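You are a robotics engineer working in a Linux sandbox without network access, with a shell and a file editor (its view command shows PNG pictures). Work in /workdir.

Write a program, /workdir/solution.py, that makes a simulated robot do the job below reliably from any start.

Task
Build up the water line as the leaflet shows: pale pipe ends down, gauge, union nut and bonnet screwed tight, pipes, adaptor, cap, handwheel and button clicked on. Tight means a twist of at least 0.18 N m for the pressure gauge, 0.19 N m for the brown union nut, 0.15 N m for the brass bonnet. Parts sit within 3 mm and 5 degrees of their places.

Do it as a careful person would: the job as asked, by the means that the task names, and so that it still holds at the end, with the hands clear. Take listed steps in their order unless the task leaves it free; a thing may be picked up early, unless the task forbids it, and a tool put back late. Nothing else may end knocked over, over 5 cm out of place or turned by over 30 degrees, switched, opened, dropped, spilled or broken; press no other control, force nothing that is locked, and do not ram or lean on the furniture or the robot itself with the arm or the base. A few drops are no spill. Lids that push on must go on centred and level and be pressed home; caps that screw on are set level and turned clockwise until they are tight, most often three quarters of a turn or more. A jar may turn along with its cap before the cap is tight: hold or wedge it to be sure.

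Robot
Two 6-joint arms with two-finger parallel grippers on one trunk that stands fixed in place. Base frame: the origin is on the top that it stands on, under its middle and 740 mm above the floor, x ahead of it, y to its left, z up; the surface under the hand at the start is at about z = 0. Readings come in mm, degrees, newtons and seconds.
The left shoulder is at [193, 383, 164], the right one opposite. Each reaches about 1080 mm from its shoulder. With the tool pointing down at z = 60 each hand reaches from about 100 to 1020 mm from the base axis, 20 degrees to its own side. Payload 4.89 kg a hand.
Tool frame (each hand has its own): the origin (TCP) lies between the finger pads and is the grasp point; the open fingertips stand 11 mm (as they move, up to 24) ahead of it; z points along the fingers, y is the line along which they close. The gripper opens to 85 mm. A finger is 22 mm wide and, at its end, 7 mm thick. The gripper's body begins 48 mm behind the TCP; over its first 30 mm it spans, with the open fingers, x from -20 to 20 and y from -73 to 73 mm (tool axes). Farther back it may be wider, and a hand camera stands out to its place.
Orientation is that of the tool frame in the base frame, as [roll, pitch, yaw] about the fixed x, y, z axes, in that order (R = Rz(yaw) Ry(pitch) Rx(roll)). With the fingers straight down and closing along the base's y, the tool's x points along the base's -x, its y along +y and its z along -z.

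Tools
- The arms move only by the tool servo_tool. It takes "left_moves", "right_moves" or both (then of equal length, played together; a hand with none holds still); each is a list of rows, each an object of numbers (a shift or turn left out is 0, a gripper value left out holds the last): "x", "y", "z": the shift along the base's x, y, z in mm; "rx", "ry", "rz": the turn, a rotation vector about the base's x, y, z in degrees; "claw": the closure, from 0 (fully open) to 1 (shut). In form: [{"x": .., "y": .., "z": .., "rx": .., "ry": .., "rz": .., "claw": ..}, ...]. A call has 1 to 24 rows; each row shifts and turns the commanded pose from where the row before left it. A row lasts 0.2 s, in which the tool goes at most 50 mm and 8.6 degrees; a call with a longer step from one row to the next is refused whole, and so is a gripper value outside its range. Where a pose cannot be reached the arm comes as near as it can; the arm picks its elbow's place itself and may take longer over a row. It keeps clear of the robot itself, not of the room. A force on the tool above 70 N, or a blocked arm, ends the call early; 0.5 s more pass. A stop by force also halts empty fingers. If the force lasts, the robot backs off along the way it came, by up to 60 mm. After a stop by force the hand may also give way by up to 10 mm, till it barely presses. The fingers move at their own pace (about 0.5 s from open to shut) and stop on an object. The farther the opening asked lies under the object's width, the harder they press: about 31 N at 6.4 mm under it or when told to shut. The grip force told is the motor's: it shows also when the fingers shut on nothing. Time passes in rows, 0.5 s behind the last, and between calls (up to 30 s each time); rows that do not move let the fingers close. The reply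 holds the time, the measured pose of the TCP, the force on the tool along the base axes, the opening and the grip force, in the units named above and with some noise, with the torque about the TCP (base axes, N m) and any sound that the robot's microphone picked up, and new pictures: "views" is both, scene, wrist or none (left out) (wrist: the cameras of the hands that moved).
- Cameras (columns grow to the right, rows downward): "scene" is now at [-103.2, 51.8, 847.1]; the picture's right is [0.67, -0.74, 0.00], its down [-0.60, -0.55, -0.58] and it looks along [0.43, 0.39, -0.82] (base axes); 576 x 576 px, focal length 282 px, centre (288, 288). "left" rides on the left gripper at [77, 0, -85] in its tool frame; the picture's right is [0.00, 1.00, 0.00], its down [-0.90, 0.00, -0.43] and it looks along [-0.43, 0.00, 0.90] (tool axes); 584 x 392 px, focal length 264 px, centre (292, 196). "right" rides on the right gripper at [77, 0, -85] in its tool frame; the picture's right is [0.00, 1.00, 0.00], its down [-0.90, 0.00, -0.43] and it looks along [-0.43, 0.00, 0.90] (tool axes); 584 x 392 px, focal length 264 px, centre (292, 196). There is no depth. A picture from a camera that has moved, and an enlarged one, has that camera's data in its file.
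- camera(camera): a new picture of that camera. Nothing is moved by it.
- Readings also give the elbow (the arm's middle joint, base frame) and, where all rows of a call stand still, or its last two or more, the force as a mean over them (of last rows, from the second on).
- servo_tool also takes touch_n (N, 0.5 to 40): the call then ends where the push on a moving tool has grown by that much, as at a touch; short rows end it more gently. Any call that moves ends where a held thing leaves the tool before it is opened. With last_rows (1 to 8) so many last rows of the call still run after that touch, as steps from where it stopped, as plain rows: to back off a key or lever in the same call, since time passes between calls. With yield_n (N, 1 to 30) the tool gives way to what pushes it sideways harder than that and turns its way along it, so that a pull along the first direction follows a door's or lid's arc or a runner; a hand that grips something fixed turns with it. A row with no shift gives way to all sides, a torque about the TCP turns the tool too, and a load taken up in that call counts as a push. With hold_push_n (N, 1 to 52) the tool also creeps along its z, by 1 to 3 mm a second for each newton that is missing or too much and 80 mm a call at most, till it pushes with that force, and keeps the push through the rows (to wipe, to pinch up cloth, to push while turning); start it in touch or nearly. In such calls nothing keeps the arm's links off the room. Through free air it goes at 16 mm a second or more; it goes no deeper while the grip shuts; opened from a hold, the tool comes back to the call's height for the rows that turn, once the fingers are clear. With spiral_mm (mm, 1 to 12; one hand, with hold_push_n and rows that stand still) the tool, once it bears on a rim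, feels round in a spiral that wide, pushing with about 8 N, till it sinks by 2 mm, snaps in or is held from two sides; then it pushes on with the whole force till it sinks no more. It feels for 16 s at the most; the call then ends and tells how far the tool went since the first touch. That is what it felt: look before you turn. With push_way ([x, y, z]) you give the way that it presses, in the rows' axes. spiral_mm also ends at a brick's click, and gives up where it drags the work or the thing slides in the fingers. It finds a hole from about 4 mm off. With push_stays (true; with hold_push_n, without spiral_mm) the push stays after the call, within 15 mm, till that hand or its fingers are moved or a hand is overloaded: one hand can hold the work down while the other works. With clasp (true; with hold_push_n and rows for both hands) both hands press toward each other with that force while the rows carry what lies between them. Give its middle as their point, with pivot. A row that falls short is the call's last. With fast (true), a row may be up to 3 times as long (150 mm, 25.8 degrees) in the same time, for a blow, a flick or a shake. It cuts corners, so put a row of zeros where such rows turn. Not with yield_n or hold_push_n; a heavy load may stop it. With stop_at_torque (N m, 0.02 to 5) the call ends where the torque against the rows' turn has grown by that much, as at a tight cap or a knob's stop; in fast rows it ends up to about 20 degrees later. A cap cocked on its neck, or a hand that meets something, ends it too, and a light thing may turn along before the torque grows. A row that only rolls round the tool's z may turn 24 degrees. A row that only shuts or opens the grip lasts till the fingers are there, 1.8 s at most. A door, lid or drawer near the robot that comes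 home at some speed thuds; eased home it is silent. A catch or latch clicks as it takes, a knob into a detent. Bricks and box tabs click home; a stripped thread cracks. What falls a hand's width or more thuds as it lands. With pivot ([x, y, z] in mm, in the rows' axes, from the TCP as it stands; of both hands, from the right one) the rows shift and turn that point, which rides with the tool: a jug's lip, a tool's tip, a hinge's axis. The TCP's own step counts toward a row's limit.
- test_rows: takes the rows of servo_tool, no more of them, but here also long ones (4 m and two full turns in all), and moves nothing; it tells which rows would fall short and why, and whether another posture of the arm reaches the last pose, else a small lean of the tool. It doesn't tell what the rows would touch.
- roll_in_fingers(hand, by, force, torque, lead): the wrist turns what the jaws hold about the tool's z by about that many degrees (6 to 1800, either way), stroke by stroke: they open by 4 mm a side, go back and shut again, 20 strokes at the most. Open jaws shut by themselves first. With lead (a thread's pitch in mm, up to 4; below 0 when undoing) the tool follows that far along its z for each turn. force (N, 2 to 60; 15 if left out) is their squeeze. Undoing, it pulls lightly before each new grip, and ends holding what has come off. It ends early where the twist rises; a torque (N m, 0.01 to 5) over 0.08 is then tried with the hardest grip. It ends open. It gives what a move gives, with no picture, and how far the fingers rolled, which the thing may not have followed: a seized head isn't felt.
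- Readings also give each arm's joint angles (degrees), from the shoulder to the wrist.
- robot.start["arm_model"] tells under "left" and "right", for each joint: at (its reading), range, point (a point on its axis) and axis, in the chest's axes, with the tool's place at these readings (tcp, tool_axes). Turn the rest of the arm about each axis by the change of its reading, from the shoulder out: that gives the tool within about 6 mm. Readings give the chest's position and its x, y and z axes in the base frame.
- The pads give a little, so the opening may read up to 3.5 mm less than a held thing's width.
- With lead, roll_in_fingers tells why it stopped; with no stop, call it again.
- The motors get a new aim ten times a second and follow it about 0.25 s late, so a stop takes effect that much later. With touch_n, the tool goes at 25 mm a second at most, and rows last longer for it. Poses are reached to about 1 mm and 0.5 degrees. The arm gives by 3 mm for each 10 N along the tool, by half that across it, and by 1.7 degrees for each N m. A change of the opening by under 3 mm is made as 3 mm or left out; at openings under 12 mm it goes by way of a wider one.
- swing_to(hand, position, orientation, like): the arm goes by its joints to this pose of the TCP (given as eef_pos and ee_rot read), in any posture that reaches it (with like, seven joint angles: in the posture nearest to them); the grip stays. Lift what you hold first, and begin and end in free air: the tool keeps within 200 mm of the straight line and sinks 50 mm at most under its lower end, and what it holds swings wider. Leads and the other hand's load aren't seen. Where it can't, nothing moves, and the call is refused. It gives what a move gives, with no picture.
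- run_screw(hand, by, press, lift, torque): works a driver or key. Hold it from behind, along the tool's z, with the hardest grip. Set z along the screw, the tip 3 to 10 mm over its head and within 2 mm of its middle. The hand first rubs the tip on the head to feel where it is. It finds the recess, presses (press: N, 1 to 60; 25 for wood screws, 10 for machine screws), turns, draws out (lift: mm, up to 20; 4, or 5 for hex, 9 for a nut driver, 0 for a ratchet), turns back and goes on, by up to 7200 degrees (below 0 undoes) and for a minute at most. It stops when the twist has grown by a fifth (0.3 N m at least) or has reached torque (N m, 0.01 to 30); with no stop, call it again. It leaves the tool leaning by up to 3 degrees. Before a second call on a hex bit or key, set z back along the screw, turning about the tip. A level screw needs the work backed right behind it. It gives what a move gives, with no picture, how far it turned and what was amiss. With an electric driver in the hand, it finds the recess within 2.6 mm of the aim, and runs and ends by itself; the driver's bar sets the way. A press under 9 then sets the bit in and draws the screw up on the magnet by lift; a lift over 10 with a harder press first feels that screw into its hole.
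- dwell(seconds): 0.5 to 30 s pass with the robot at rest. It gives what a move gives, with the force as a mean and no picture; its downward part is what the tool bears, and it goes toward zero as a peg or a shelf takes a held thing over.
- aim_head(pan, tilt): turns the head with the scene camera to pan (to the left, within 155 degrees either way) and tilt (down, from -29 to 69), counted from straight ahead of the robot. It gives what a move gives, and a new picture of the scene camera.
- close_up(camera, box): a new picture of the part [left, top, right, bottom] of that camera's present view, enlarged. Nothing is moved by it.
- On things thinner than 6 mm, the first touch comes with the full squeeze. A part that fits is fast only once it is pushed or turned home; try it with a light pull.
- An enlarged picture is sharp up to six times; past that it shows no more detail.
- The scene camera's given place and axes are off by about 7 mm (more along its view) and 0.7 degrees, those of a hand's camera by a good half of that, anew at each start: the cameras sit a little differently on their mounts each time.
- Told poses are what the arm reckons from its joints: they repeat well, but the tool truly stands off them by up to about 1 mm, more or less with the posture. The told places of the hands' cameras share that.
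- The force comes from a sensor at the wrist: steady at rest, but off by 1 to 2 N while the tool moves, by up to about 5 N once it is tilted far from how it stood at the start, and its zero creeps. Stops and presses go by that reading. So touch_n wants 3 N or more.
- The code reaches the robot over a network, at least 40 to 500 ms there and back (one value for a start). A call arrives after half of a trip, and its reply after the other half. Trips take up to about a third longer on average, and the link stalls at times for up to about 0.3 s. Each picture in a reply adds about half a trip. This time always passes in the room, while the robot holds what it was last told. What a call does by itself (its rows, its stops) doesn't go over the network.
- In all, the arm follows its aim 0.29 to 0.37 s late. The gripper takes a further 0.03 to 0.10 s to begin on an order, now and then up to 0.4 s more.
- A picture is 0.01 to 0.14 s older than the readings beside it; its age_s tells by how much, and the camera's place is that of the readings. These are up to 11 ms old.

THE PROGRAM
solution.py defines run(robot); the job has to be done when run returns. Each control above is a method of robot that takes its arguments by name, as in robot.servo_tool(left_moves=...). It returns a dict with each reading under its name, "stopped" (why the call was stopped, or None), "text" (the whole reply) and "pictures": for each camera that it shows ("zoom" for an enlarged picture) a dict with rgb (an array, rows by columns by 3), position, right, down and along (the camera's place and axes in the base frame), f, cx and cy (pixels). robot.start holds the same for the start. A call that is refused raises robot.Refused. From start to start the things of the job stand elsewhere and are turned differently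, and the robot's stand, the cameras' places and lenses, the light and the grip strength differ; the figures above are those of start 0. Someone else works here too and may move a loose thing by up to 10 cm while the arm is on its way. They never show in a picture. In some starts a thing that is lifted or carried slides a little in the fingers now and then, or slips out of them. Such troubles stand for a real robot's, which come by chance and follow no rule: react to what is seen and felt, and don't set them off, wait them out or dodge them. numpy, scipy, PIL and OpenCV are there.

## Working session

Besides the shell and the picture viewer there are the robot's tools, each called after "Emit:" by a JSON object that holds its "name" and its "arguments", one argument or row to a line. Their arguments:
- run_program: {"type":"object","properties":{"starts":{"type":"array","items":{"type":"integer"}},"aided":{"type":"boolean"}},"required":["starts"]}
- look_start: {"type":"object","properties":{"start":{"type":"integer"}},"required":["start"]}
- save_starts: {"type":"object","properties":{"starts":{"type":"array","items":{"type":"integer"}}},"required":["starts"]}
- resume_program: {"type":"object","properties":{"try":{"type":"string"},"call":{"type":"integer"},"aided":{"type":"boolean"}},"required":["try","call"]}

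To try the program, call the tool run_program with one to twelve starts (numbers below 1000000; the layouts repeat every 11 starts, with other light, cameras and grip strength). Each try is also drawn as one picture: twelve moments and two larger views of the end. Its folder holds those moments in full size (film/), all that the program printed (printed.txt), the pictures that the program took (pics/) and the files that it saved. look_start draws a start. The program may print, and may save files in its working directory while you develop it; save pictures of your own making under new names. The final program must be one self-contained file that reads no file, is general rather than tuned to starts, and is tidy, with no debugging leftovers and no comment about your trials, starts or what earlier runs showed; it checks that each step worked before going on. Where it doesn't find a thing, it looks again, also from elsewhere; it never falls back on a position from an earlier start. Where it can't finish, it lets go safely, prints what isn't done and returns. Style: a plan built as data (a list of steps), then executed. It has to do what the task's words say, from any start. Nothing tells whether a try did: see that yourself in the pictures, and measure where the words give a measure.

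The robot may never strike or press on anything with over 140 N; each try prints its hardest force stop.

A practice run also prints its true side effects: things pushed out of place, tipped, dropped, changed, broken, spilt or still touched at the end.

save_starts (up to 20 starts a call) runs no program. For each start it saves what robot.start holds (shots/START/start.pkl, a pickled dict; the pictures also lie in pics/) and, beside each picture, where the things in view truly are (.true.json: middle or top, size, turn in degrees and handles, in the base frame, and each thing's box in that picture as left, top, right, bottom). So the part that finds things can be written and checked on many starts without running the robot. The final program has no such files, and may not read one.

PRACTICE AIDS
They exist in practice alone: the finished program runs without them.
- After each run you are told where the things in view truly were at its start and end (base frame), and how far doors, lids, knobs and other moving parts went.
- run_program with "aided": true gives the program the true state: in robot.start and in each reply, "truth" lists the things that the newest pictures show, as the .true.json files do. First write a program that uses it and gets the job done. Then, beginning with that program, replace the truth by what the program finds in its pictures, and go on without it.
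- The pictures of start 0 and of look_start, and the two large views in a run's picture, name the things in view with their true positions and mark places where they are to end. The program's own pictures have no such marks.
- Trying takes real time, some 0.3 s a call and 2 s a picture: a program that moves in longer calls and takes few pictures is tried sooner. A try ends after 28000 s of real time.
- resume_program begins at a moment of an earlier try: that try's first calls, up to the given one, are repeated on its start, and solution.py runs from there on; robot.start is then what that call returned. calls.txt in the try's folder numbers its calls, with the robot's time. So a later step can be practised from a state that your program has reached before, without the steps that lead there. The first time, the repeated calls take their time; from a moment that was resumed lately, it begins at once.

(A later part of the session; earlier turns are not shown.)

```bash
cd /workdir; cat src/60_plan.py src/62_chart.py src/65_grip.py
```

```text
# ---------------------------------------------------------------- keeping clear

class Bench:
    """What stands on the bench: a height map of the fixed things, and the poses of the parts."""

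    CELL = 2.0
    SIZE = (480, 1100)
    ORIGIN = np.array([-150.0, -1100.0])
    TALLEST = 280

    def __init__(self, bases):
        self.bases = bases
        self.level = 0.0
        self.manifold = None
        self.others = np.full(self.SIZE, self.TALLEST, np.int16)      # heights of all that is no part of the job
        self.places = {}
        self.fitted = []
        self.idle = np.empty((0, 4))      # balls that fill the arm which stands still

    @cached_property
    def cells(self):
        """The middle of each cell."""
        return (lattice(*map(np.arange, self.SIZE)).reshape(*self.SIZE, 2) + 0.5) * self.CELL + self.ORIGIN

    def index(self, points):
        cells = np.clip((points[..., :2] - self.ORIGIN) / self.CELL, 0, np.array(self.SIZE) - 1).astype(int)
        return cells[..., 0], cells[..., 1]

    def port(self, port):
        return self.manifold @ port.frame

    def on_board(self, places, margin=0):
        return (np.abs((places - self.manifold[:2, 3]) @ self.manifold[:2, :2]) < np.add(BOARD[:2], margin)).all(-1)

    def ground(self, places):
        """The points of the bench's top, or of the board's, at these places."""
        return np.c_[places, self.level + BOARD[2] * self.on_board(places)]

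    def built(self):
        """The cells under the manifold's board and under the arms' bases."""
        return np.any([self.on_board(self.cells, 4)] + [norm(self.cells - base[:2]) < 88 for base in self.bases], 0)

    def solids(self, but):
        """The ports and the fitted parts, each as (shape, pose), but for one."""
        return [(port.shape, self.port(port)) for port in PORTS if port is not but] \
            + [(part.shape, self.places[part]) for part in self.fitted if part is not but]

    def covered(self, margin):
        """The cells under the parts, or within a margin of them."""
        cells = np.zeros(self.SIZE, np.uint8)
        for part, frame in self.places.items():
            cv2.fillConvexPoly(cells, cv2.convexHull(np.column_stack(self.index(apply(frame, part.skin))[::-1])), 1)
        return cv2.dilate(cells, disc_kernel(margin)) > 0

    def heights(self, without=()):
        heights = self.others.copy()
        solids = [apply(frame, part.skin) for part, frame in self.places.items() if part not in without]
        solids += [ball[:3] + disc(ball[3]) + ball[3] * UP for ball in self.idle]
        if self.manifold is not None:
            solids += [apply(self.port(port), disc(port.outer) + port.middle) for port in PORTS]
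            solids += [apply(self.manifold, lattice(np.arange(-w, w + 1), np.arange(-l, l + 1), [h]))
                       for w, l, h in (BOARD, RUN)]
        for points in solids:
            np.maximum.at(heights, self.index(points), np.rint(points[:, 2] - self.level).astype(np.int16))
        return heights


@cache
def disc(radius):
    points = lattice(*[np.linspace(-radius, radius, int(1.4 * radius) + 2)] * 2, [0])
    return points[norm(points) <= radius]


def disc_kernel(radius):
    return cv2.getStructuringElement(cv2.MORPH_ELLIPSE, (2 * int(radius / Bench.CELL) + 1,) * 2)


class Planner:
    """Tells which postures are clear of the bench's things and of the robot itself, and finds ways between them."""

    WIDEST = 44
    OVERHEAD = (700, 570)      # the room that is farther ahead and higher than this is not seen, and not entered
    DRAWN_IN = (-8, 86, 78, 90)      # the four middle joints with the hand high up, near the shoulder
    EFFORT = np.array([1.5, 1.5, 1.0, 0.8, 0.8, 0.5])

    def __init__(self, arm, bench, without=()):
        self.arm, self.bench = arm, bench
        grown = [bench.heights(without)]
        for count in range(self.WIDEST):
            form = cv2.MORPH_CROSS if count % 2 else cv2.MORPH_RECT
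            grown.append(cv2.dilate(grown[-1], cv2.getStructuringElement(form, (3, 3))))
        self.grown = np.stack(grown)

    def top(self, points, radius):
        """The greatest height within a radius of each point."""
        steps = np.minimum(np.rint(np.asarray(radius) / self.bench.CELL), self.WIDEST).astype(int)
        return self.grown[(steps, *self.bench.index(points))] + self.bench.level

    def _balls_clear(self, centres, radii):
        above = [centres[..., 2] - depth * radii > self.top(centres, width * radii)
                 for width, depth in ((0.5, 1), (0.85, 0.87), (1, 0.53))]
        return np.all(above + [norm(np.maximum(self.OVERHEAD - centres[..., ::2], 0)) > radii], (0, 2))

    def clear(self, joints, opening, margin, load=None, under=0.7):
        """Which rows of joint values keep this margin; fingers and load keep only 'under' to what lies below."""
        result = np.isfinite(joints[:, 0])
        result[result] = self.arm.self_gap(joints[result], opening) > min(margin, 6) - 4
        if result.any():
            frames, hand = self.arm.tool(joints[result]), hand_balls(opening)
            tips = pad_points(opening) if load is None else np.r_[pad_points(opening), load]
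            tips, centres = apply_all(frames, tips), apply_all(frames, hand[:, :3])
            result[result] = (tips[..., 2] - under > self.top(tips, margin)).all(1) \
                & self._balls_clear(centres, hand[:, 3] + margin) \
                & self._balls_clear(self.arm.link_balls(joints[result]), np.array(Arm.LINK + margin))
        return result

    def in_sight(self, eyes, joints, target, nearest):
        """Which camera places see a target past the things farther than 'nearest' from it, and past the arm."""
        line = target + np.linspace(0, 1, 40)[:, None] * (eyes[:, None] - target)
        hidden = (line[..., 2] < self.top(line, 6)) & (norm((line - target)[..., :2]) > nearest)
        return ~(hidden | self.arm.covers(joints, line)).any(1)

    def rate(self, stops, opening, start=None):
        """The cost of each series of tool poses (first axis: the series): infinite unless all of it is clear."""
        count, length = stops.shape[:2]
        joints = self.arm.joints(stops.reshape(-1, 4, 4)).reshape(count, length, 6)
        passing = np.abs(np.diff(joints, axis=1)).max((1, 2), initial=0) < 60
        cost = np.full(count, np.inf)
        for margin, price in ((2, 60), (4, 25), (8, 8), (14, 0)):
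            for stop in range(length):
                passing[passing] = self.clear(joints[passing, stop], opening, margin)
            cost[passing] = price
        cost += np.maximum(0, np.abs(joints[..., 4] - 90).max(1) - 45)
        if start is not None:
            cost += 0.03 * np.abs(joints[:, -1] - start) @ self.EFFORT
        return np.nan_to_num(cost, nan=np.inf, posinf=np.inf)

    def between(self, start, end):
        """Joint values along the direct way, close enough to be checked and to be sent as rows."""
        tcp = self.arm.tool(np.linspace(start, end, 5))[:, :3, 3]
        count = max(np.abs(end - start).max() / 3, norm(np.diff(tcp, axis=0)).sum() / 12)
        return np.linspace(start, end, int(count) + 2)[1:]

    def way(self, start, goal, opening, load=None):
        """Joint values along a clear way, or None. It leads by raised and halfway poses where it has to."""
        ends = self.arm.tool(np.array([start, goal]))
        stops = [pose((0, 0, rise)) @ end for end in ends for rise in (30, 70, 120, 190)]
        stops += [end @ along(-back) for end in ends for back in (50, 110)]
        drawn_in = np.linspace(start, goal, 3)
        drawn_in[:, 1:5] = self.DRAWN_IN
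        nodes = np.r_[[start, goal], self.arm.joints(stops), drawn_in]
        random = np.random.default_rng(0)
        for margin, extra in ((16, 6), (8, 20), (4, 40), (2, 60)):
            blend = start + random.uniform(0, 1, (extra, 1)) * (goal - start)
            frames = self.arm.tool(blend)
            frames[:, :3, 3] += random.uniform([-40, -90, 20], [160, 90, 220], (extra, 3))
            nodes = np.r_[nodes, self.arm.joints(frames)]
            nodes = nodes[np.isfinite(nodes[:, 0])]
            way = self._search(nodes, opening, load, margin)
            if way is not None:
                return way
        return None

    def _search(self, nodes, opening, load, margin):
        """The cheapest chain of direct ways from the first node to the second."""
        tcp = self.arm.tool(nodes)[:, :3, 3]
        usable = self.clear(nodes, opening, margin, load, margin)
        usable[1] = True
        lengths = norm((nodes[:, None] - nodes) * self.EFFORT) + 0.2 * norm(tcp[:, None] - tcp)
        queue, reached = [(0.0, 0.0, 0, 0)], {}
        while queue:
            _, cost, node, parent = heapq.heappop(queue)
            if node in reached:
                continue
            piece = self.between(nodes[parent], nodes[node]) if node else np.empty((0, 6))
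            if node and not self._piece_clear(piece, tcp[:2], opening, load, margin):
                continue
            reached[node] = np.r_[reached.get(parent, piece), piece]
            if node == 1:
                return reached[node]
            for other in np.flatnonzero(usable):
                total = cost + lengths[node, other] + 3
                heapq.heappush(queue, (total + lengths[other, 1], total, other, node))
        return None

    def _piece_clear(self, piece, ends, opening, load, margin):
        """The margin holds along the way; close to the two ends, which are given, a small one does."""
        tight = piece[~self.clear(piece, opening, margin, load, margin)]
        near = norm(self.arm.tool(tight)[:, None, :3, 3] - ends).min(1) < 45
        return near.all() and self.clear(tight, opening, 1.5, load).all()


# ---------------------------------------------------------------- charting the bench

def climb(rate, row, step):
    """The best site near a row of x, y, z and heading, with its rating."""
    for share in (1, 0.6, 0.3):
        rows = row + lattice([-1, 0, 1], [-1, 0, 1], [0], [-1, 0, 1] if step[3] else [0]) * step * share
        ratings = rate(sites(rows))
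        row = rows[ratings.argmax()]
    return float(ratings.max()), row


def likely_rests(rate, shape, spots, count):
    """For each way that a shape can rest, its best few poses near the spots, best first: (rating, pose)."""
    found = []
    for rest in shape.rests if len(spots) else ():
        resting, turn = shape.resting(rest), 30 * (0 < rest < 180)
        headings = np.arange(0, 360, turn or 360)
        rows = np.c_[np.repeat(spots, len(headings), 0), np.tile(headings, len(spots))]
        frames = sites(rows) @ resting
        ratings = np.concatenate([rate(shape, some, 3) for some in np.array_split(frames, len(rows) // 500 + 1)])
        for _ in range(count):
            best = ratings.argmax()
            ratings[norm(frames[:, :3, 3] - frames[best, :3, 3]) < 0.7 * shape.reach] = -1
            rating, row = climb(lambda frames: rate(shape, frames @ resting, 1.5), rows[best],
                                np.array([2.5, 2.5, 0, 0.3 * turn]))
            found.append((rating, sites([row])[0] @ resting))
    return sorted(found, key=lambda candidate: -candidate[0])


def find_manifold(view):
    """The manifold's likeliest pose in a view, by the colours of its board, its run and its valve: (rating, pose)."""
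    sides, lengthwise = np.array([-1, 1]), np.linspace(-125, 125, 9)
    marks = [("wood", lattice(30 * sides, lengthwise, [BOARD[2]])),
             ("brown", lattice([-4, 4], [-22, 0, 22, 72, 95, 118], [48])),
             ("brass", lattice([-6, 0, 6], [-112, -95, -78], [48])),
             ("bench", np.r_[lattice(56 * sides, lengthwise, [0]), lattice([-25, 25], 156 * sides, [0])])]

    def rate(frames):
        return np.prod([0.05 + view.pick(view.fits, MATERIALS.index(name), view.project(apply_all(frames, points))).mean(1)
                        for name, points in marks], 0)

    rows = lattice(np.arange(150, 650, 12), view.eye[1] + np.arange(-480, 480, 12), [0], np.arange(0, 360, 12))
    likely = rows[np.argsort(-rate(sites(rows)))[:8]]
    rating, row = max((climb(rate, row, np.array([6, 6, 0, 5])) for row in likely), key=lambda end: end[0])
    return rating, sites([row])[0]


def opened(mask, radius):
    return cv2.morphologyEx(mask, cv2.MORPH_OPEN, disc_kernel(radius))


def overlap(part, frame, other, other_frame):
    """Whether one of two parts has its middle over the other."""
    axes = [apply(pose, [[0, 0, 0], [0.01, 0, shape.height]])[:, :2] for shape, pose in ((part.shape, frame), (other.shape, other_frame))]
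    return segment_distance(axes[0].mean(0), *axes[1]) < other.shape.radius \
        or segment_distance(axes[1].mean(0), *axes[0]) < part.shape.radius


class Chart:
    """Reads from views of the bench where the parts rest and how tall all else is."""

    LEVELS = (3, 7, 12, 18, 25, 33, 42, 52, 64, 78, 94, 112, 134, 160, 190, 230, Bench.TALLEST)

    def __init__(self, bench, views):
        self.bench, self.views = bench, views
        bare = [cv2.erode(np.uint8(view.fits[0] == 255), np.ones((3, 3))) for view in views]
        self.solid = [np.all([view.project_plane(mask, bench.level + level) == 0 for view, mask in zip(views, bare)], 0)
                      for level in self.LEVELS]
        self.taken = self.solid[0] & ~bench.built()
        low = np.uint8((self.solid[1] | self.solid[2]) & ~bench.built())
        small = opened(low - opened(low, 36), 2)
        self.loose = cv2.morphologyEx(small, cv2.MORPH_CLOSE, disc_kernel(20)) > 0

    def others(self, known):
        """The heights of what rises from the cells that no view shows bare, the known cells left out."""
        footprint = cv2.dilate(opened(np.uint8(self.taken & ~known), 2), disc_kernel(4)) * ~known
        heights, rising = np.zeros(Bench.SIZE, np.int16), footprint
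        for solid, above in zip(self.solid, self.LEVELS[1:]):
            rising = cv2.dilate(rising, disc_kernel(4)) * footprint * solid
            heights[rising > 0] = above
        return heights

    def rate(self, shape, frames, tolerance):
        """A shape's likeness in the views that show it best, lessened where the bench round it isn't bare."""
        ratings = np.sort([view.likeness(shape, frames, tolerance) for view in self.views], 0)
        points, materials = shape.look(frames, 1e6 * UP, lambda points: points[:, :2])[:2]
        crowding = np.mean(self.taken[self.bench.index(points)], 1, where=materials == 0)
        return np.array([0.25, 0.35, 0.4]) @ ratings[-3:] * (1 - 0.6 * crowding)

    def spots(self, shape):
        """Places on the small things of the bench where some view shows much of a shape's colours."""
        layers = [view.project_plane(view.fits[shape.main].max(0), self.bench.level + 12) for view in self.views]
        hints = np.sort(layers, 0)[-2] * (self.solid[1] | self.solid[2])
        likely = self.loose & (cv2.GaussianBlur(hints, (0, 0), 0.4 * shape.reach / Bench.CELL) > 40)
        stride = int(np.clip(shape.reach / 8 + 0.5, 2, 4))
        return self.bench.ground(self.bench.cells[::stride, ::stride][likely[::stride, ::stride]])

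    def find(self, parts, doubts):
        """Gives each part the place that suits it best, and no two the same; doubts are (part, pose) found wrong."""
        offers = [(rating * 0.6 ** sum(part is doubted and overlap(part, frame, part, other) for doubted, other in doubts),
                   part, frame) for part in parts 
                  for rating, frame in likely_rests(self.rate, part.shape, self.spots(part.shape), 5)]
        places = {}
        for rating, part, frame in sorted(offers, key=lambda offer: -offer[0]):
            if rating > 0.2 and part not in places and not any(overlap(part, frame, *other) for other in places.items()):
                places[part] = frame
        return places
# ---------------------------------------------------------------- grips

PLAY = 12           # how much wider than a part the jaws open
STANDOFF = 75       # from how far the hand looks at a part before it goes in to grip
STEEPEST = 66       # the greatest slant of the tool


@dataclass(frozen=True, eq=False)
class Grip:
    frame: np.ndarray      # the tool's pose in the part's frame
    width: float
    cost: float = 0.0


def fitting_grip(part):
    """The grip from straight above, in which a part is fitted."""
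    width = part.bands[0][2]
    return Grip(along(part.tips + fingertips(width)) @ FINGERS_DOWN, width)


@cache
def slanted_grips(part):
    """The sound ways to hold a part across its axis, at any slant to it; long contact near its middle is best."""
    grips, skin = [], part.shape.skin(3)
    for rank, (low, high, width) in enumerate(part.bands):
        tip = fingertips(width)
        line = lattice([0], [0], np.arange(low, high + 0.1, 0.5))
        stations = np.r_[low - 6, np.linspace(low, high, min(7, int((high - low) / 4) + 2)), high + 3, high + 6]
        for angle, station, depth in lattice(np.arange(-180, 180, 7.5), stations, [2, 5, 9, 14]):
            frame = along(station) @ FINGERS_DOWN @ pitch(angle) @ along(depth - tip)
            contact, body = apply(invert(frame), line), apply(invert(frame), skin)
            held = line[(np.abs(contact[:, 0]) < 9.5) & (contact[:, 2] < tip - 2) & (contact[:, 2] > tip - 30), 2]
            in_the_way = (np.abs(body[:, 1]) > width / 2 + 0.6) & (np.abs(body[:, 0]) < 12.5) & (body[:, 2] < tip + 1)
            if len(held) < min(10, len(line) - 2) or in_the_way.any() or body[:, 2].min() < -42:
                continue
            overhang = abs(np.clip(part.shape.weight, held[0], held[-1]) - part.shape.weight)
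            grips.append(Grip(frame, width, 1.5 * max(0, 18 - np.ptp(held)) + overhang + 30 / depth + 8 * rank))
    return sorted(grips, key=lambda grip: grip.cost)


def above_bench(tool, grip):
    """Whether the hand, in this pose and grip, keeps off a bare top at height zero."""
    return slant(tool) < STEEPEST and lowest_of_hand(tool, grip.width) > 3


@cache
def standing(part, rest):
    """How a part that rests at this lean is stood up with one grip, or None.

    Gives the least lean at which it can be let go and falls upright, and a grip in the frame of Shape.resting.
    """
    shape = part.shape
    resting = shape.resting(rest)
    grips = [Grip(spin(turn) @ grip.frame, grip.width, grip.cost) for grip in slanted_grips(part) for turn in (0, 180)]
    grips = [grip for grip in grips if above_bench(resting @ grip.frame, grip)]
    for release in range(0, int(np.argmax(shape.settles > 0)) - 10, 15):
        released = shape.resting(release)
        sound = [grip for grip in grips if above_bench(released @ grip.frame, grip)]
        if sound:
            return release, min(sound, key=lambda grip: grip.cost + 0.3 * slant(resting @ grip.frame))
    return None
```

```bash
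cd /workdir; cat src/70_hand.py src/75_scout.py
```

```text
# ---------------------------------------------------------------- the hand

def stitch(upper, lower):
    """One picture of two, with their exposures evened out along the seam."""
    gain = np.median((upper[-1] + 1.0) / (lower[0] + 1.0)) ** 0.5
    return np.vstack([upper / gain, lower * gain]).astype(np.float32)


class Hand:
    """Moves one hand and takes its pictures."""

    def __init__(self, robot, side):
        self.robot, self.side = robot, side
        self.arm = Arm(side, robot.start)
        self.reading = robot.start
        self.aim = self.pose        # the commanded pose, which the hand stands off while it presses
        self.mount = np.eye(4)      # how the camera truly sits, from where it is told to
        self.snaps = 0              # in how many moves a snap was heard
        self.tone = None            # the bench's hue in this camera
        self.first = self._view(robot.start["pictures"][side])

    def read(self, name):
        return np.array(self.reading[f"{self.side}_{name}"], float)

    @property
    def pose(self):
        turn = Rotation.from_euler("xyz", self.read("ee_rot"), degrees=True)
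        return pose(self.read("eef_pos"), turn.as_rotvec(degrees=True))

    @property
    def joints(self):
        return np.delete(self.read("joint angles"), 2)

    @property
    def opening(self):
        return float(self.read("width"))

    def servo(self, rows, **options):
        """Sends rows (shift and turn) and tells whether the call was stopped early."""
        moves = [row if isinstance(row, dict) else dict(zip(("x", "y", "z", "rx", "ry", "rz"), map(float, row)))
                 for row in rows]
        self.reading = self._call("servo_tool", **{f"{self.side}_moves": moves}, **options)
        self.snaps += any(line.startswith("heard") and "snap" in line for line in self.reading["text"].splitlines())
        stopped, short = self.reading["stopped"] or "", "out of reach" in self.reading["text"]
        if stopped or short or "hold_push_n" in options:
            self.aim = self.pose
        else:
            for row in rows:
                if not isinstance(row, dict):
                    self.aim = pose(self.aim[:3, 3] + row[:3], row[3:]) @ pose(-self.aim[:3, 3]) @ self.aim
        if short or (stopped and "asked" not in stopped and "spiral_mm" not in options):
            raise Trouble(stopped or "the arm fell short of its way")
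        return bool(stopped)

    def follow(self, frames, step=45.0, rest=0, **options):
        """Goes through these poses, at most 'step' a row, and rests for some rows; tells whether it was stopped."""
        rows, last = [], self.aim
        for frame in frames:
            change = difference(last, frame)
            count = int(max(norm(change[:3]) / step, norm(change[3:]) / 8.4)) + 1
            rows += [change / count] * count
            last = frame
        rows += [np.zeros(6)] * rest
        return any(self.servo(rows[first:first + 24], **options) for first in range(0, len(rows), 24))

    def travel(self, way, step=45.0):
        """Follows a planned way, with as few rows as keep to it."""
        frames, kept, last = self.arm.tool(way), [], self.aim
        for frame, following in zip(frames, frames[1:]):
            change = difference(last, following)
            if norm(change[:3]) > step or norm(change[3:]) > 8.3:
                kept.append(frame)
                last = frame
        self.follow(kept + [frames[-1]], step, rest=2)
        miss = difference(self.pose, frames[-1])
        self.aim = self.pose
        if norm(miss[:3]) > 6 or norm(miss[3:]) > 3:
            raise Trouble("the arm fell short of its way")

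    def settle(self, frame, step=45.0):
        """Goes to a pose in free air; the next move starts from where the hand truly came to rest."""
        self.follow([frame], step, rest=1)
        self.aim = self.pose
        if norm(difference(self.aim, frame)[:3]) > 4:
            raise Trouble("the arm fell short of its pose")

    def grip(self, opening):
        self.servo([{"claw": float(np.clip(1 - opening / 85, 0, 1))}])

    def holds(self, width):
        """Whether the fingers press on something about so wide."""
        return self.read("grasp_force") > 2 and 0.55 * width < self.opening < width + 5

    def press(self, depth, force):
        """Goes straight down, slowly, till it presses with a force; tells whether it came to that."""
        return self.follow([along(-depth) @ self.aim], 1.0, rest=1, touch_n=force)

    def lens(self, tool):
        """The camera with the tool in this pose."""
        first = self.first
        return Lens(tool @ invert(first.tool) @ first.told @ self.mount, first.focal, first.centre, first.size,
                    tool, self.opening)

    def facing(self, eye, target, heading):
        """The tool's pose that turns the camera from a place toward a target, with the fingers to this heading."""
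        ahead = unit(np.subtract(target, eye))
        right = unit(np.cross(spin(heading)[:3, 0], ahead))
        camera = pose(eye)
        camera[:3, :3] = np.column_stack([right, np.cross(ahead, right), ahead])
        return camera @ invert(self.lens(np.eye(4)).frame)

    def panorama(self):
        """The whole view at twice the sharpness, from four enlarged quarters."""
        width, height = self.first.size // 2
        tiles = [[self._zoom([x, y, x + width, y + height]) for x in (0, width)] for y in (0, height)]
        rows = [stitch(*(tile["rgb"].swapaxes(0, 1) for tile in row)).swapaxes(0, 1) for row in tiles]
        return self._view({**tiles[0][0], "rgb": np.uint8(np.minimum(stitch(*rows) + 0.5, 255))})

    def look(self, target=None, radius=None):
        """A picture: the whole view, or enlarged to hold a ball about a target."""
        if target is None:
            return self._view(self._call("camera", camera=self.side)["pictures"][self.side])
        whole = self.lens(self.pose)
        ray = unit(target - whole.eye) @ whole.frame[:3, 2]
        half = np.clip(radius * whole.scale(target) / ray / whole.size[1], 1 / 12, 1 / 2) * whole.size
        centre = np.clip(whole.project(target), half, whole.size - half)
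        return self._view(self._zoom(np.r_[centre - half, centre + half]))

    def _call(self, control, **arguments):
        try:
            return getattr(self.robot, control)(**arguments)
        except self.robot.Refused as refusal:
            raise Trouble(str(refusal)) from refusal

    def _zoom(self, box):
        return self._call("close_up", camera=self.side, box=np.rint(box).astype(int).tolist())["pictures"]["zoom"]

    def _view(self, picture):
        return View(picture, self.mount, self.pose, self.opening)


# ---------------------------------------------------------------- looking and measuring

class Scout:
    """Finds things and measures them with the camera of the working hand, and moves the hands through free air."""

    NARROW = 14      # the opening at which the fingers hide least
    HIGH = 450       # the camera's height over the bench in a survey

    def __init__(self, robot):
        self.hand, self.other = Hand(robot, "left"), Hand(robot, "right")
        self.bench = Bench([self.hand.arm.shoulder, self.other.arm.shoulder])
        self.doubts = []

    def change_hands(self):
        self.hand, self.other = self.other, self.hand
        self.bench.idle = self.other.arm.body(self.other.joints, self.other.opening)

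    def planner(self, without=()):
        return Planner(self.hand.arm, self.bench, without)

    def go(self, frame, load=None, opening=None):
        """Brings the hand to a pose by a clear way; the fingers go to an opening at the end where that is safer."""
        hand = self.hand
        if opening is not None and opening < hand.opening:
            hand.grip(opening)
        goal = hand.arm.joints([frame])[0]
        way = self.planner().way(hand.joints, goal, hand.opening, load) if np.isfinite(goal[0]) else None
        if way is None:
            raise Trouble("there is no clear way for the arm")
        hand.travel(way, 45 if load is None else 30)
        if opening is not None and opening > hand.opening + 1:
            hand.grip(opening)

    def back_off(self):
        """Draws the empty hand back along its fingers till it is clear of everything."""
        hand = self.hand
        tools = hand.pose @ np.array([along(-back) for back in range(0, 100, 15)])
        joints = hand.arm.joints(tools)
        clear = self.planner().clear(joints, hand.opening, 6, under=30) | ~np.isfinite(np.roll(joints[:, 0], -1))
        if not clear[0]:
            hand.grip(hand.opening + 6)
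            hand.follow([tools[clear.argmax() or -1]], 12, rest=1)

    def park(self):
        """Takes the hand high up and out to its own side."""
        base = self.hand.arm.shoulder
        self.go(pose((base[0] + 240, base[1] + 340 * np.sign(base[1]), Bench.TALLEST + 90)) @ FINGERS_DOWN)

    def visit(self, target, slope, distance, headings):
        """Turns the camera on a target, at a slope from straight down, along the first heading that is free."""
        hand, planner = self.hand, self.planner()
        eyes = np.array([apply(pose(target) @ spin(heading) @ pitch(-slope), distance * UP) for heading in headings])
        tools = np.array([hand.facing(eye, target, heading) for eye, heading in zip(eyes, headings)])
        costs = planner.rate(tools[:, None], hand.opening) + 4 * np.arange(len(tools))
        costs[~planner.in_sight(eyes, hand.arm.joints(tools), target, 35) | (costs > 100)] = np.inf
        if np.isfinite(costs.min()):
            self.go(tools[costs.argmin()])
        return np.isfinite(costs.min())

    def begin(self):
        """Finds the manifold, takes the arm that stands before it as the working one, and charts the bench."""
        for hand in (self.hand, self.other):
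            hand.settle(along(max(0, Bench.TALLEST + 70 - hand.pose[2, 3])) @ hand.pose)
            hand.grip(self.NARROW)
        for _ in range(2):
            self.change_hands()
            self.park()
        for ahead in (280, 280, 400, 400):
            below = self.hand.arm.shoulder * [1, 1, 0] + [ahead, 0, 0]
            self.go(self.hand.facing(below + (self.HIGH + 30) * UP, below, 0))
            view = self.hand.panorama()
            self.hand.tone = view.find_tone(below + lattice(np.arange(-180, 150, 8), np.arange(-300, 300, 8), [0]))
            view.paint(self.hand.tone)
            rating, guess = find_manifold(view)
            if rating > 0.25 and guess[1, 3] * below[1] > 0:
                break
            self.park()
            self.change_hands()
        else:
            raise Trouble("the manifold is not to be seen")
        guess = locate(Rims, [view], guess, [10, 10, 5, 0, 0, 3], [16, 16, 6, 0, 0, 5], tolerance=1.3)[0]
        self.bench.manifold = along(-guess[2, 3]) @ guess
        views = [view] + self.survey(10)
        self.calibrate(views, 14)
        self.bench.others = Chart(self.bench, views).others(self.bench.built())
        self.calibrate(views + self.view_ports(), 4)
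        self.chart(views)

    def survey(self, count, focus=None):
        """Views from high up that show each place round the manifold, and most of all a focus, from several sides."""
        hand, middle = self.hand, self.bench.manifold[:3, 3]
        hand.grip(self.NARROW)
        marks = lattice(np.arange(40, 641, 60), middle[1] + np.arange(-480, 481, 60), [10])
        weights = np.ones(len(marks)) if focus is None else 1 + 8 * np.exp(-(norm(marks - focus) / 90) ** 2)
        eyes = lattice(np.arange(140, 641, 100), middle[1] + np.arange(-500, 501, 100), [self.HIGH])
        tools = np.array([hand.facing(eye, (eye + lean_in * (middle - eye)) * [1, 1, 0], heading)
                          for eye in eyes for lean_in in (0, 0.4) for heading in range(0, 360, 45)])
        tools = tools[self.planner().rate(tools[:, None], hand.opening) < 15]
        joints, lenses = hand.arm.joints(tools), [hand.lens(tool) for tool in tools]
        sights = np.array([lens.eye - marks for lens in lenses])
        lines = marks + np.linspace(0.1, 0.9, 7)[:, None, None] * sights[:, None]
        hidden = hand.arm.covers(joints, lines.reshape(len(tools), -1, 3)).reshape(lines.shape[:3]).any(1)
        worth = np.array([lens.sees(marks) for lens in lenses]) * ~hidden * (self.HIGH / norm(sights)) ** 3
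        chosen = []
        for _ in range(count):
            chosen.append((worth @ weights).argmax())
            alike = np.minimum(1, norm(unit(sights) - unit(sights[chosen[-1]])) / 0.6)
            worth = worth * (1 - np.minimum(1, 1.5 * worth[chosen[-1]] ** 0.25) * (1 - 0.7 * alike))
        views = []
        while chosen:
            nearest = min(chosen, key=lambda index: np.abs(joints[index] - hand.joints) @ Planner.EFFORT)
            chosen.remove(nearest)
            self.go(tools[nearest])
            views.append(hand.panorama())
            views[-1].paint(hand.tone)
        return views

    def view_ports(self):
        """Close views of the ports' rims from several sides."""
        views = []
        for heading, slope, distance in ((0, 10, 260), (90, 40, 200), (150, 10, 230), (-90, 40, 200),
                                         (-150, 20, 200), (0, 5, 170)):
            if self.visit(apply(self.bench.manifold, Port.middle), slope, distance, heading + np.array([0, 15, -15, 30, -30])):
                views += [self.hand.look(apply(self.bench.port(port), port.middle), 34) for port in PORTS]
        return views

    def calibrate(self, views, error):
        """Works out how the camera sits and where the manifold stands, from views of its rims that may be so far off."""
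        hand, bench = self.hand, self.bench
        mount, manifold, values = hand.mount, bench.manifold, np.zeros(10)

        def adopt(values):
            hand.mount, bench.manifold = mount @ pose(values[:3], values[3:6]), manifold @ pose(values[6:9], values[9] * UP)
            bench.level = bench.manifold[2, 3]
            for view in views:
                view.frame = view.told @ hand.mount

        def residuals(values):
            adopt(values)
            misfits = [view.misfit(apply(bench.manifold, points), *match) for view, points, match in seen]
            return np.concatenate(misfits + [values[:3] / 5, 2 * values[3:6], [bench.level]])

        for reach, distance in ((error, 1.5), (4, 1.5), (0, 1), (0, 0.6), (0, 0.6)):
            seen = []
            for view in views:
                edges, found = visible_edges(Rims, bench.manifold, view), bench.manifold
                if len(edges[0]) > 50:
                    if reach:
                        found = locate(Rims, [view], found, [20, 20, 0, 0, 0, 0], [reach, reach, 0, 0, 0, 0],
                                       view.frame, tolerance=0.8)[0]
                    seen.append((view, edges[0], view.match(*placed(found, edges), distance)))
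            fit = least_squares(residuals, values, loss="soft_l1", f_scale=distance / 3)
            values = fit.x
            adopt(values)
        if np.median(np.abs(fit.fun)) > 0.4:
            raise Trouble("the manifold's ports can't be made out")

    def chart(self, views):
        """Reads anew where the loose parts rest and how tall all else is."""
        bench = self.bench
        chart = Chart(bench, views)
        bench.places = {part: bench.places[part] for part in bench.fitted}
        bench.places |= chart.find([part for part in PARTS if part not in bench.fitted], self.doubts)
        bench.others = chart.others(bench.built() | bench.covered(6))

    def measure(self, part):
        """Measures a part from close by, near where the chart has it, and corrects the chart."""
        bench, shape, charted = self.bench, part.shape, self.bench.places[part]
        middle = apply(charted, shape.middle)
        view = self.hand.look(middle, shape.reach + 16)
        if middle[2] > bench.level + 52:
            frame, support = locate(shape, [view], charted, [1, 1, 2, 2, 2, 0], [3, 3, 0, 0, 0, 0], others=bench.solids(part))
        else:
            view.paint(self.hand.tone)
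            spots = middle[:2] + steps([12, 12], 3)
            likely = likely_rests(view.likeness, shape, np.c_[spots, np.full(len(spots), bench.ground([middle[:2]])[0, 2])], 1)
            fits = []
            for rating, guess in likely:
                if rating >= 0.6 * likely[0][0]:
                    lies = 0 < round(lean(guess)) < 180
                    frame, support = locate(shape, [view], guess, [5, 5, 0, 0, 0, 8 * lies], [3, 3, 0, 0, 0, 5 * lies])
                    fits.append((support + rating + 0.06 * (abs(lean(frame) - lean(charted)) < 10), rating, frame, support))
            _, rating, frame, support = max(fits, key=lambda fit: fit[0])
            support *= rating > 0.2
        if support < 0.5:
            self.doubts.append((part, charted))
            raise Trouble(f"the {part.name} is not where it was")
        bench.places[part] = spun_like(frame, charted) if abs(frame[2, 2]) > 0.9 else frame

    def in_hand(self, part, held):
        """How a part truly sits in the fingers, in which it may have slid or swung from where it was gripped."""
        hand, shape, tool = self.hand, part.shape, self.hand.pose
        view = hand.look(apply(tool @ held, shape.middle), shape.reach + 12)
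        squashed = tool @ np.diag([1, hand.opening / part.bands[0][2] if part.soft else 1, 1, 1])
        centred, sideways = pose((0, -apply(held, shape.middle)[1], 0)) @ held, abs(tool[2, 0])
        frame, support = locate(shape, [view], squashed @ centred, [0.5 + 2.5 * sideways, 0.4, 3, 0.3, 0.7, 0.3],
                                [6 + 8 * sideways, 1, 14, 0, 25, 0], tool)
        if support < 0.45:
            raise Trouble(f"the {part.name} can't be made out in the fingers")
        frame = invert(squashed) @ frame
        return pose(frame[:3, 3], Rotation.from_matrix(frame[:3, :3]).as_rotvec(degrees=True))

    def receiver(self, guide, held):
        """Where the top of a port or of a fitted part truly stands, seen past a held (shape, pose)."""
        bench = self.bench
        model, frame = (guide, bench.port(guide)) if guide in PORTS else (guide.shape, bench.places[guide])
        view = self.hand.look(apply(frame, guide.shape.height * UP), 28)
        found, support = locate(model, [view], frame, [1, 1, 0, 0, 0, 0], [3, 3, 0, 0, 0, 0], others=[held] + bench.solids(guide))
        return (found if support > 0.5 else frame)[:2, 3]

    def on_line(self, part, guess, doubt, headings=(90, -90, 120, -120, 60, -60, 0, 30, -30, 150, -150)):
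        """A part's pose on the line, from two sides, and the share of its edges found; doubt is in mm and degrees."""
        middle, views = apply(guess, part.shape.middle), []
        for slope, headings in ((30, (0, 30, -30, 60, -60, 150, -150)), (60, headings)):
            if self.visit(middle, slope, 190, headings):
                views.append(self.hand.look(middle, part.shape.reach + 6 + doubt))
        if not views:
            raise Trouble(f"the {part.name} can't be looked at")
        return locate(part.shape, views, guess, [1, 1, 4, 2, 2, 0], [2, 2, doubt, doubt, doubt, 0], others=self.bench.solids(part))
```

```bash
cd /workdir; cat src/80_carry.py src/85_fit.py
```

```text
# ---------------------------------------------------------------- taking and carrying

class Porter:
    """Takes parts off the bench, carries them and stands them up."""

    def __init__(self, scout):
        self.scout, self.bench = scout, scout.bench
        self.part = self.grip = self.held = None      # what is in the fingers, and its pose in the tool frame

    @property
    def hand(self):
        return self.scout.hand

    @property
    def frame(self):
        """The pose of the held part."""
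        return self.hand.pose @ self.held

    def takes(self, part, grips, turns=None):
        """The clear ways to take a part where it rests, cheapest first: (cost, grip, turn about the part's axis)."""
        frame, planner = self.bench.places[part], self.scout.planner([part])
        turns = np.arange(0, 360, 15 if abs(frame[2, 2]) > 0.9 else 180) if turns is None else turns
        turned = frame @ np.array([spin(turn) for turn in turns])
        backs = np.array([along(-back) for back in (0, 15, 40, STANDOFF)])
        found = []
        for width in {grip.width for grip in grips}:
            options = [(grip, turn, tool) for grip in grips if grip.width == width
                       for turn, tool in zip(turns, turned @ grip.frame) if slant(tool) < STEEPEST]
            if options:
                tools = np.array([tool for _, _, tool in options])[:, None]
                stops = np.concatenate([along(12) @ tools, tools @ backs], 1)
                costs = planner.rate(stops, width + PLAY, self.hand.joints)
                found += [(cost + grip.cost, grip, turn) for cost, (grip, turn, _) in zip(costs, options)]
        return sorted((take for take in found if np.isfinite(take[0])), key=lambda take: take[0])

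    def take(self, part, grip, turn):
        """Looks at the part from close by and grips it; doesn't if that look shows that the grip won't do."""
        hand, places = self.hand, self.bench.places
        planned = places[part] @ spin(turn) @ grip.frame
        self.scout.go(planned @ along(-STANDOFF), opening=grip.width + PLAY)
        self.scout.measure(part)
        tool = places[part] @ spin(turn) @ grip.frame
        if norm(difference(planned, tool)[3:]) > 15 or not self.takes(part, [grip], [turn]):
            return False
        hand.settle(tool @ along(10 - STANDOFF))
        if hand.follow([tool], 5, rest=1, touch_n=7):
            raise Trouble(f"the fingers met something at the {part.name}")
        hand.grip(grip.width - part.squeeze)
        if not hand.holds(grip.width):
            raise Trouble(f"the fingers missed the {part.name}")
        self.part, self.grip, self.held = part, grip, invert(hand.pose) @ places.pop(part) @ spin(turn)
        return True

    def lift(self):
        """Lifts what is held straight up, as far as is clear."""
        hand, rises = self.hand, np.arange(10, 61, 10)
        tools = np.array([along(rise) @ hand.aim for rise in rises])
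        clear = self.scout.planner().clear(hand.arm.joints(tools), hand.opening, 2)
        hand.follow([tools[0]], 4)
        hand.settle(tools[max(0, np.cumprod(clear).sum() - 1)], 12)

    def carry(self, targets, rises):
        """Brings the part over the best of these poses of it; the hand must be clear at each rise over that pose."""
        def rate(targets):
            stops = np.array([along(rise) for rise in rises]) @ (targets @ invert(self.held))[:, None]
            costs = self.scout.planner().rate(stops, self.grip.width + PLAY, self.hand.joints)
            if not np.isfinite(costs.min()):
                raise Trouble(f"there is no room for the hand with the {self.part.name}")
            return targets[costs.argmin()]

        self.lift()
        for _ in range(3):
            target, expected = rate(targets), self.held
            self.scout.go(along(rises[-1]) @ target @ invert(self.held), apply(self.held, self.part.shape.skin(6)))
            self.held = self.scout.in_hand(self.part, self.held)
            change = difference(expected, self.held)
            if norm(change[:3]) < 4 and norm(change[3:]) < 3:
                return target
        raise Trouble(f"the {self.part.name} doesn't stay put in the fingers")

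    def let_go(self):
        """Opens the fingers and draws them back."""
        self.bench.places[self.part] = self.frame
        self.hand.grip(self.grip.width + PLAY)
        self.part = None
        self.hand.follow([self.hand.aim @ along(-50)], 12, rest=1)

    def set_down(self, target):
        """Lowers the held part to a pose on the bench, till it touches, and lets go."""
        hand, part = self.hand, self.part
        hand.settle(along(25) @ target @ invert(self.held), 15)
        hand.follow([along(4) @ target @ invert(self.held)], 4, touch_n=4) or hand.press(10, 3)
        if self.frame[2, 3] > target[2, 3] + 5:
            raise Trouble(f"the {part.name} met something over its spot")
        self.let_go()
        heading = np.degrees(np.arctan2(target[1, 2], target[0, 2]))
        site = sites([[*apply(target, part.shape.middle)[:2], self.bench.level, heading]])[0]
        self.bench.places[part] = site @ part.shape.resting(part.shape.settles[round(lean(target))])

    def put_away(self):
        """Lays what is held on a free spot, however it sits in the fingers."""
        hand, part = self.hand, self.part
        self.lift()
        load, start = apply(self.held, part.shape.skin(6)), hand.pose
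        lowest = min(lowest_of_hand(start, self.grip.width + PLAY), apply(start, load)[:, 2].min())
        shifts = [[*spot, self.bench.level - lowest, heading]
                  for spot in self.free_spots(part, start[:2, 3]) for heading in range(0, 360, 30)]
        tools = sites(np.reshape(shifts, (-1, 4))) @ pose(-start[:3, 3] * [1, 1, 0]) @ start
        stops = np.stack([along(4) @ tools, tools @ along(-50), along(50) @ tools], 1)
        costs = self.scout.planner().rate(stops, self.grip.width + PLAY, hand.joints)
        if not np.isfinite(costs).any():
            raise Trouble(f"there is no spot for the {part.name}")
        self.scout.go(stops[costs.argmin(), -1], load)
        hand.follow([along(-10) @ tools[costs.argmin()]], 3, touch_n=3)
        self.let_go()

    def free_spots(self, part, near):
        """Some places for a part near another, apart from each other, with room around them and in easy reach."""
        planner = self.scout.planner([part])
        spots = self.bench.cells[::5, ::5].reshape(-1, 2)
        offset = spots - self.hand.arm.shoulder[:2]
        spots = spots[(norm(offset) > 280) & (norm(offset) < 520) & (offset[:, 0] > 120)]
        room = sum(planner.top(spots, radius) < self.bench.level + 3 for radius in (40, 50, 60, 72))
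        cost = np.where(room > 0, norm(spots - near) - 50 * room, np.inf)
        chosen = []
        while len(chosen) < 6 and np.isfinite(cost.min()):
            chosen.append(spots[cost.argmin()])
            cost[norm(spots - chosen[-1]) < 70] = np.inf
        return chosen

    def plan_standing(self, part):
        """A grip, and poses on free spots to which it brings the part: upright, or else a step on the way there."""
        shape, now = part.shape, part.shape.settles[round(lean(self.bench.places[part]))]
        takes, spots = self.takes(part, slanted_grips(part)), self.free_spots(part, self.bench.places[part][:2, 3])
        stands = sites(np.reshape([[*spot, self.bench.level, heading] for spot in spots for heading in range(0, 360, 30)], (-1, 4)))
        planner = self.scout.planner([part])

        def rate(tools, grip):
            stops = np.stack([tools, tools @ along(-35), tools @ along(-STANDOFF), along(30) @ tools], 1)
            return planner.rate(stops, grip.width + PLAY)

        options = [(standing(part, now)[0], None)] if standing(part, now) else []
        options += [(rest, standing(part, rest)[1]) for rest in shape.rests if 0 < rest <= now and standing(part, rest)]
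        for leaning, later in options + [(now, None)]:
            resting, plans = shape.resting(leaning), []
            onward = rate(stands @ resting @ later.frame, later) if later else 0
            fitting = ((cost, grip, turn, resting @ spin(side)) for cost, grip, turn in takes
                       for side in ((0, 180) if leaning else (0,))
                       if above_bench(resting @ spin(side) @ grip.frame, grip))
            for cost, grip, turn, stood in islice(fitting, 25):
                costs = rate(stands @ stood @ grip.frame, grip) + onward
                if np.isfinite(costs).any():
                    plans.append((cost + costs.min(), grip, turn, stands[costs < costs.min() + 30] @ stood))
            if plans:
                return min(plans, key=lambda plan: plan[0])[1:]
        raise Trouble(f"the {part.name} can't be gripped where it lies")

    def fetch(self, part):
        """Takes a part in its fitting grip; where it can't be, it is first stood up on a free spot."""
        for _ in range(8):
            takes = self.takes(part, [fitting_grip(part)]) if lean(self.bench.places[part]) < 20 else []
            if takes and self.take(part, *takes[0][1:]):
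                return
            if not takes:
                grip, turn, targets = self.plan_standing(part)
                if self.take(part, grip, turn):
                    self.set_down(self.carry(targets, (1, 40)))
        raise Trouble(f"the {part.name} can't be stood up")
# ---------------------------------------------------------------- fitting

class Fitter:
    """Carries out the steps of the plan."""

    ATTEMPTS = 8
    SPARE_TWIST = 1.8      # how many times the asked twist a thread is given

    def __init__(self, scout):
        self.scout, self.bench, self.porter = scout, scout.bench, Porter(scout)
        self.snaps = 0

    @property
    def hand(self):
        return self.scout.hand

    @property
    def height(self):
        """How high the held part is over the bench."""
        return self.porter.frame[2, 3] - self.bench.level

    def seat(self, step):
        return self.bench.port(step.port) @ along(step.seat)

    def do(self, step):
        for _ in range(self.ATTEMPTS):
            try:
                if step.part not in self.bench.places:
                    raise Trouble(f"the {step.part.name} is not to be seen")
                if step.joint == "screw" and self.entered(step, self.bench.places[step.part]):
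                    self.regrip(step)
                else:
                    self.bring(step)
                getattr(self, step.joint)(step)
                return self.check(step)
            except Trouble as trouble:
                print(f"{step.part.name}: {trouble}; looking again")
                self.recover(step)
        raise Trouble(f"the {step.part.name} would not go on")

    def entered(self, step, frame):
        """Whether a part in this pose has gone into its joint."""
        local = invert(self.bench.port(step.port)) @ frame
        return norm(local[:2, 3]) < 4 and lean(local) < 8 and step.seat - 6 < local[2, 3] < step.meets + 2

    def bring(self, step):
        """Fetches the part, lines it up by sight and lowers it into its joint, feeling for the way where it catches."""
        hand, porter, level = self.hand, self.porter, self.bench.level
        porter.fetch(step.part)
        guide = step.guides[0]
        top = guide.shape.height + (self.bench.places[guide][2, 3] - level if guide in PARTS else 0)
        port = self.bench.port(step.port)
        turns = np.arange(0, 360, 15)
        if step.joint == "screw":
            turns = max(self.stretches(step, self.seat(step) @ invert(porter.held)), key=len)
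        target = porter.carry(np.array([port @ spin(turn) for turn in turns]), (step.seat, top + 60))
        axes = [self.scout.receiver(guide, (step.part.shape, porter.frame)) for guide in step.guides]
        entry, end = (pose((*(axis - port[:2, 3]), 0)) @ target @ invert(porter.held) for axis in (axes[0], axes[-1]))
        self.snaps = hand.snaps
        if hand.follow([along(top + 6) @ entry], 5, rest=1, touch_n=5):
            raise Trouble(f"the {step.part.name} met something over its place")
        hand.aim = hand.pose
        way = [(top + 3, entry), (min(top, step.meets + 12), entry), (min(top, step.meets + 5), end), (step.meets - 5, end)]
        hand.follow([along(height) @ tool for height, tool in way], 1.0, rest=1, touch_n=4)
        for _ in range(3):
            if self.height < step.meets + 2:
                return
            hand.servo([np.zeros(6)] * 2, hold_push_n=6, spiral_mm=3)
            hand.follow([along(0.5) @ hand.aim], rest=1)
            if self.height > step.meets:
                hand.press(self.height - step.meets + 4, 5)
        raise Trouble(f"the {step.part.name} doesn't find its way in")

    def set(self, step):
        if self.height > step.seat + 1:
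            self.hand.press(self.height - step.seat + 3, 9)
        self.porter.let_go()

    def click(self, step):
        """Pushes the part till it snaps; if the grip is too weak for that, the fingertips press on its top."""
        hand, part = self.hand, step.part
        if hand.snaps == self.snaps:
            hand.press(self.height - step.seat + 9, 22)
        held = self.porter.held
        self.porter.let_go()
        if hand.snaps == self.snaps:
            corners = part.shape.corners
            opening = max(0, 2 * corners[corners[:, 1] > part.shape.height - 0.7, 0].max() - 10)
            above = along(part.shape.height + fingertips(opening) + 8) @ FINGERS_DOWN
            tool = spun_like(pose((*(hand.pose @ held)[:2, 3], self.bench.level + step.meets)) @ above, hand.pose)
            hand.grip(opening)
            hand.settle(tool, 12)
            hand.press(step.meets - step.seat + 24, 34)
            hand.settle(along(40) @ tool, 12)

    def screw(self, step):
        """Turns the part till it is tight; what it screws onto is held for the last of it, if that might turn along."""
        thread = 360 * (step.meets - step.seat) / step.lead
        if step.steadied is None:
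            return self.wind(step, 1.6 * thread, self.SPARE_TWIST * step.twist)
        self.wind(step, 1.1 * thread)
        with self.steadying(step):
            self.regrip(step)
            self.wind(step, 0.7 * thread, self.SPARE_TWIST * step.twist)

    def stretches(self, step, tool, without=()):
        """The stretches of turn about the port's axis, from this pose, over which the open hand stays clear."""
        angles, centre = np.arange(-360, 361, 15), self.bench.port(step.port)[:3, 3]
        joints = self.hand.arm.joints([about(centre, angle) @ tool for angle in angles])
        clear = self.scout.planner([step.part]).clear(joints, step.part.bands[0][2] + PLAY, 4)
        return np.split(angles[clear], 1 + np.flatnonzero((np.diff(angles[clear]) > 15) | (np.abs(np.diff(joints[clear, 5])) > 40)))

    def regrip(self, step):
        """Grips a part that is on its thread, where the hand has most room to turn it."""
        part, grip = step.part, fitting_grip(step.part)
        self.bench.places[part] = pose(self.bench.places[part][:3, 3])
        turns = max(self.stretches(step, self.bench.places[part] @ grip.frame), key=len)
        takes = self.porter.takes(part, [grip], turns) if len(turns) else []
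        if not takes or not self.porter.take(part, *takes[0][1:]):
            raise Trouble(f"there is no room to turn the {part.name}")

    def wind(self, step, limit, twist=None):
        """Turns the held part clockwise, stroke by stroke, up to a twist (or till it is snug), and lets go."""
        hand, porter = self.hand, self.porter
        centre, sunk = porter.frame[:3, 3], along(step.seat - self.height)
        room = next((turns for turns in self.stretches(step, sunk @ hand.pose) if 0 in turns), [0])
        low = max(room[0], min(0, room[-1] - 120), -120)
        high = min(room[-1], low + 120)
        if high - low < 30:
            raise Trouble(f"there is no room to turn the {step.part.name}")
        at, turned, snug_at, idle = 0.0, 0.0, -np.inf, np.r_[hand.read("ft_force"), hand.read("moment")]

        def turn(angle, lead, **options):
            angles = np.linspace(0, angle, int(abs(angle) / 8.2) + 2)[1:]
            before = hand.pose
            stopped = hand.follow([along(lead * part / 360) @ about(centre, part) @ hand.aim for part in angles], rest=1, **options)
            return difference(before, hand.pose)[5], stopped

        while turned < limit:
            if at < low + 4:
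                hand.grip(porter.grip.width + PLAY)
                at += turn(high - at, 0)[0]
                idle = np.r_[hand.read("ft_force"), hand.read("moment")]
                hand.grip(0)
            gentle = turned < snug_at + 24
            angle, stopped = turn(-3, step.lead) if gentle else turn(low - at, step.lead, stop_at_torque=0.1)
            at, turned = at + angle, turned - min(angle, -1)
            load = np.r_[hand.read("ft_force"), hand.read("moment")] - idle
            if gentle and load[5] > (twist or 0.07):
                break
            if stopped or load[5] > 0.05:
                snug_at = turned
            elif angle < -40:
                centre[:2] += np.linalg.solve(np.eye(2) - spin(angle)[:2, :2], 0.1 * load[:2])
                hand.aim = hand.pose
        porter.let_go()
        if twist and turned >= limit:
            raise Trouble(f"the {step.part.name} doesn't get tight")

    def holding_pose(self, step):
        """Where the other hand can hold the steadied part from the side and leave the working hand room to turn."""
        scout, bench, part = self.scout, self.bench, step.steadied
        holder, (low, high, width), parked = scout.other, part.bands[0], bench.idle
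        column = [other for other, frame in bench.places.items() if norm(frame[:2, 3] - self.seat(step)[:2, 3]) < 6]
        middle = pose(apply(bench.places[part], (0.6 * low + 0.4 * high) * UP))
        tools = np.array([middle @ spin(heading) @ FINGERS_DOWN @ pitch(angle)
                          for heading, angle in lattice(np.arange(0, 360, 10), [-75, -67, -60, 60, 67, 75])])
        bench.idle = self.hand.arm.body(self.hand.joints, self.hand.opening)
        stops = tools[:, None] @ np.array([along(-back) for back in (0, 30, 60, 90)])
        costs = Planner(holder.arm, bench, column).rate(stops, width + 2 * PLAY, holder.joints)
        options, turning = [], self.seat(step) @ fitting_grip(step.part).frame
        for index in np.argsort(costs)[:min(30, np.isfinite(costs).sum())]:
            bench.idle = holder.arm.body(holder.arm.joints(tools[[index]])[0], width)
            room = max(map(len, self.stretches(step, turning)))
            options += [(costs[index] - 10 * min(room, 8), index)] * (room > 3)
        bench.idle = parked
        if not options:
            raise Trouble(f"there is no room to hold the {part.name}")
        return tools[min(options)[1]]

    @contextmanager
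    def steadying(self, step):
        """Has the other hand hold the steadied part meanwhile."""
        scout, holder, width = self.scout, self.scout.other, step.steadied.bands[0][2]
        scout.park()
        tool = self.holding_pose(step)
        scout.change_hands()
        try:
            scout.go(tool @ along(-90), opening=width + 2 * PLAY)
            if holder.follow([tool], 5, rest=1, touch_n=7):
                raise Trouble(f"the fingers met something at the {step.steadied.name}")
            idle = holder.read("ft_force")
            for opening in (width + 5, width + 2, width - 1, 0):
                holder.grip(opening)
                holder.follow([pose(0.2 * (holder.read("ft_force") - idle)) @ holder.aim], rest=1)
            if not holder.holds(width):
                raise Trouble(f"the fingers missed the {step.steadied.name}")
            scout.change_hands()
            yield
        finally:
            if self.hand is not holder:
                self.free_hand(step)
                scout.park()
                scout.change_hands()
            if norm(holder.pose[:3, 3] - tool[:3, 3]) < 100:
                holder.grip(width + 2 * PLAY)
                holder.follow([tool @ along(-90)], 12, rest=1)
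            scout.park()
            scout.change_hands()

    def check(self, step):
        """Looks whether the part sits in its place."""
        seat = self.seat(step)
        frame, support = self.scout.on_line(step.part, seat, 6)
        miss = apply(invert(seat), frame[:3, 3])
        if support < 0.45 or norm(miss) > 2.8 or lean(frame) > 4.5:
            raise Trouble(f"the {step.part.name} doesn't sit in its place")
        self.bench.places[step.part] = seat
        self.bench.fitted.append(step.part)

    def free_hand(self, step):
        """Lets go of what is held, in its joint or else on a free spot, and draws the hand back from where it is."""
        hand, porter = self.hand, self.porter
        hand.aim = hand.pose
        hand.servo([np.zeros(6)])
        if porter.part is not None and self.entered(step, porter.frame) and step.joint != "set":
            porter.let_go()
        elif porter.part is not None and hand.holds(porter.grip.width):
            porter.put_away()
        else:
            porter.part = None
            self.scout.back_off()

    def recover(self, step):
        """Frees the hand and finds the part again, on the line or on the bench."""
        scout, bench, part = self.scout, self.bench, step.part
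        last = self.porter.frame if self.porter.part is not None else bench.places.get(part)
        self.free_hand(step)
        last = bench.places.get(part, last)
        if last is not None and norm(last[:2, 3] - self.seat(step)[:2, 3]) < 25:
            bench.places[part] = along(10) @ self.seat(step)
            frame, support = scout.on_line(part, along(8) @ self.seat(step), 14)
            if support > 0.55:
                bench.places[part] = frame
                return
        scout.chart(scout.survey(11, None if last is None else last[:3, 3] * [1, 1, 0]))
```

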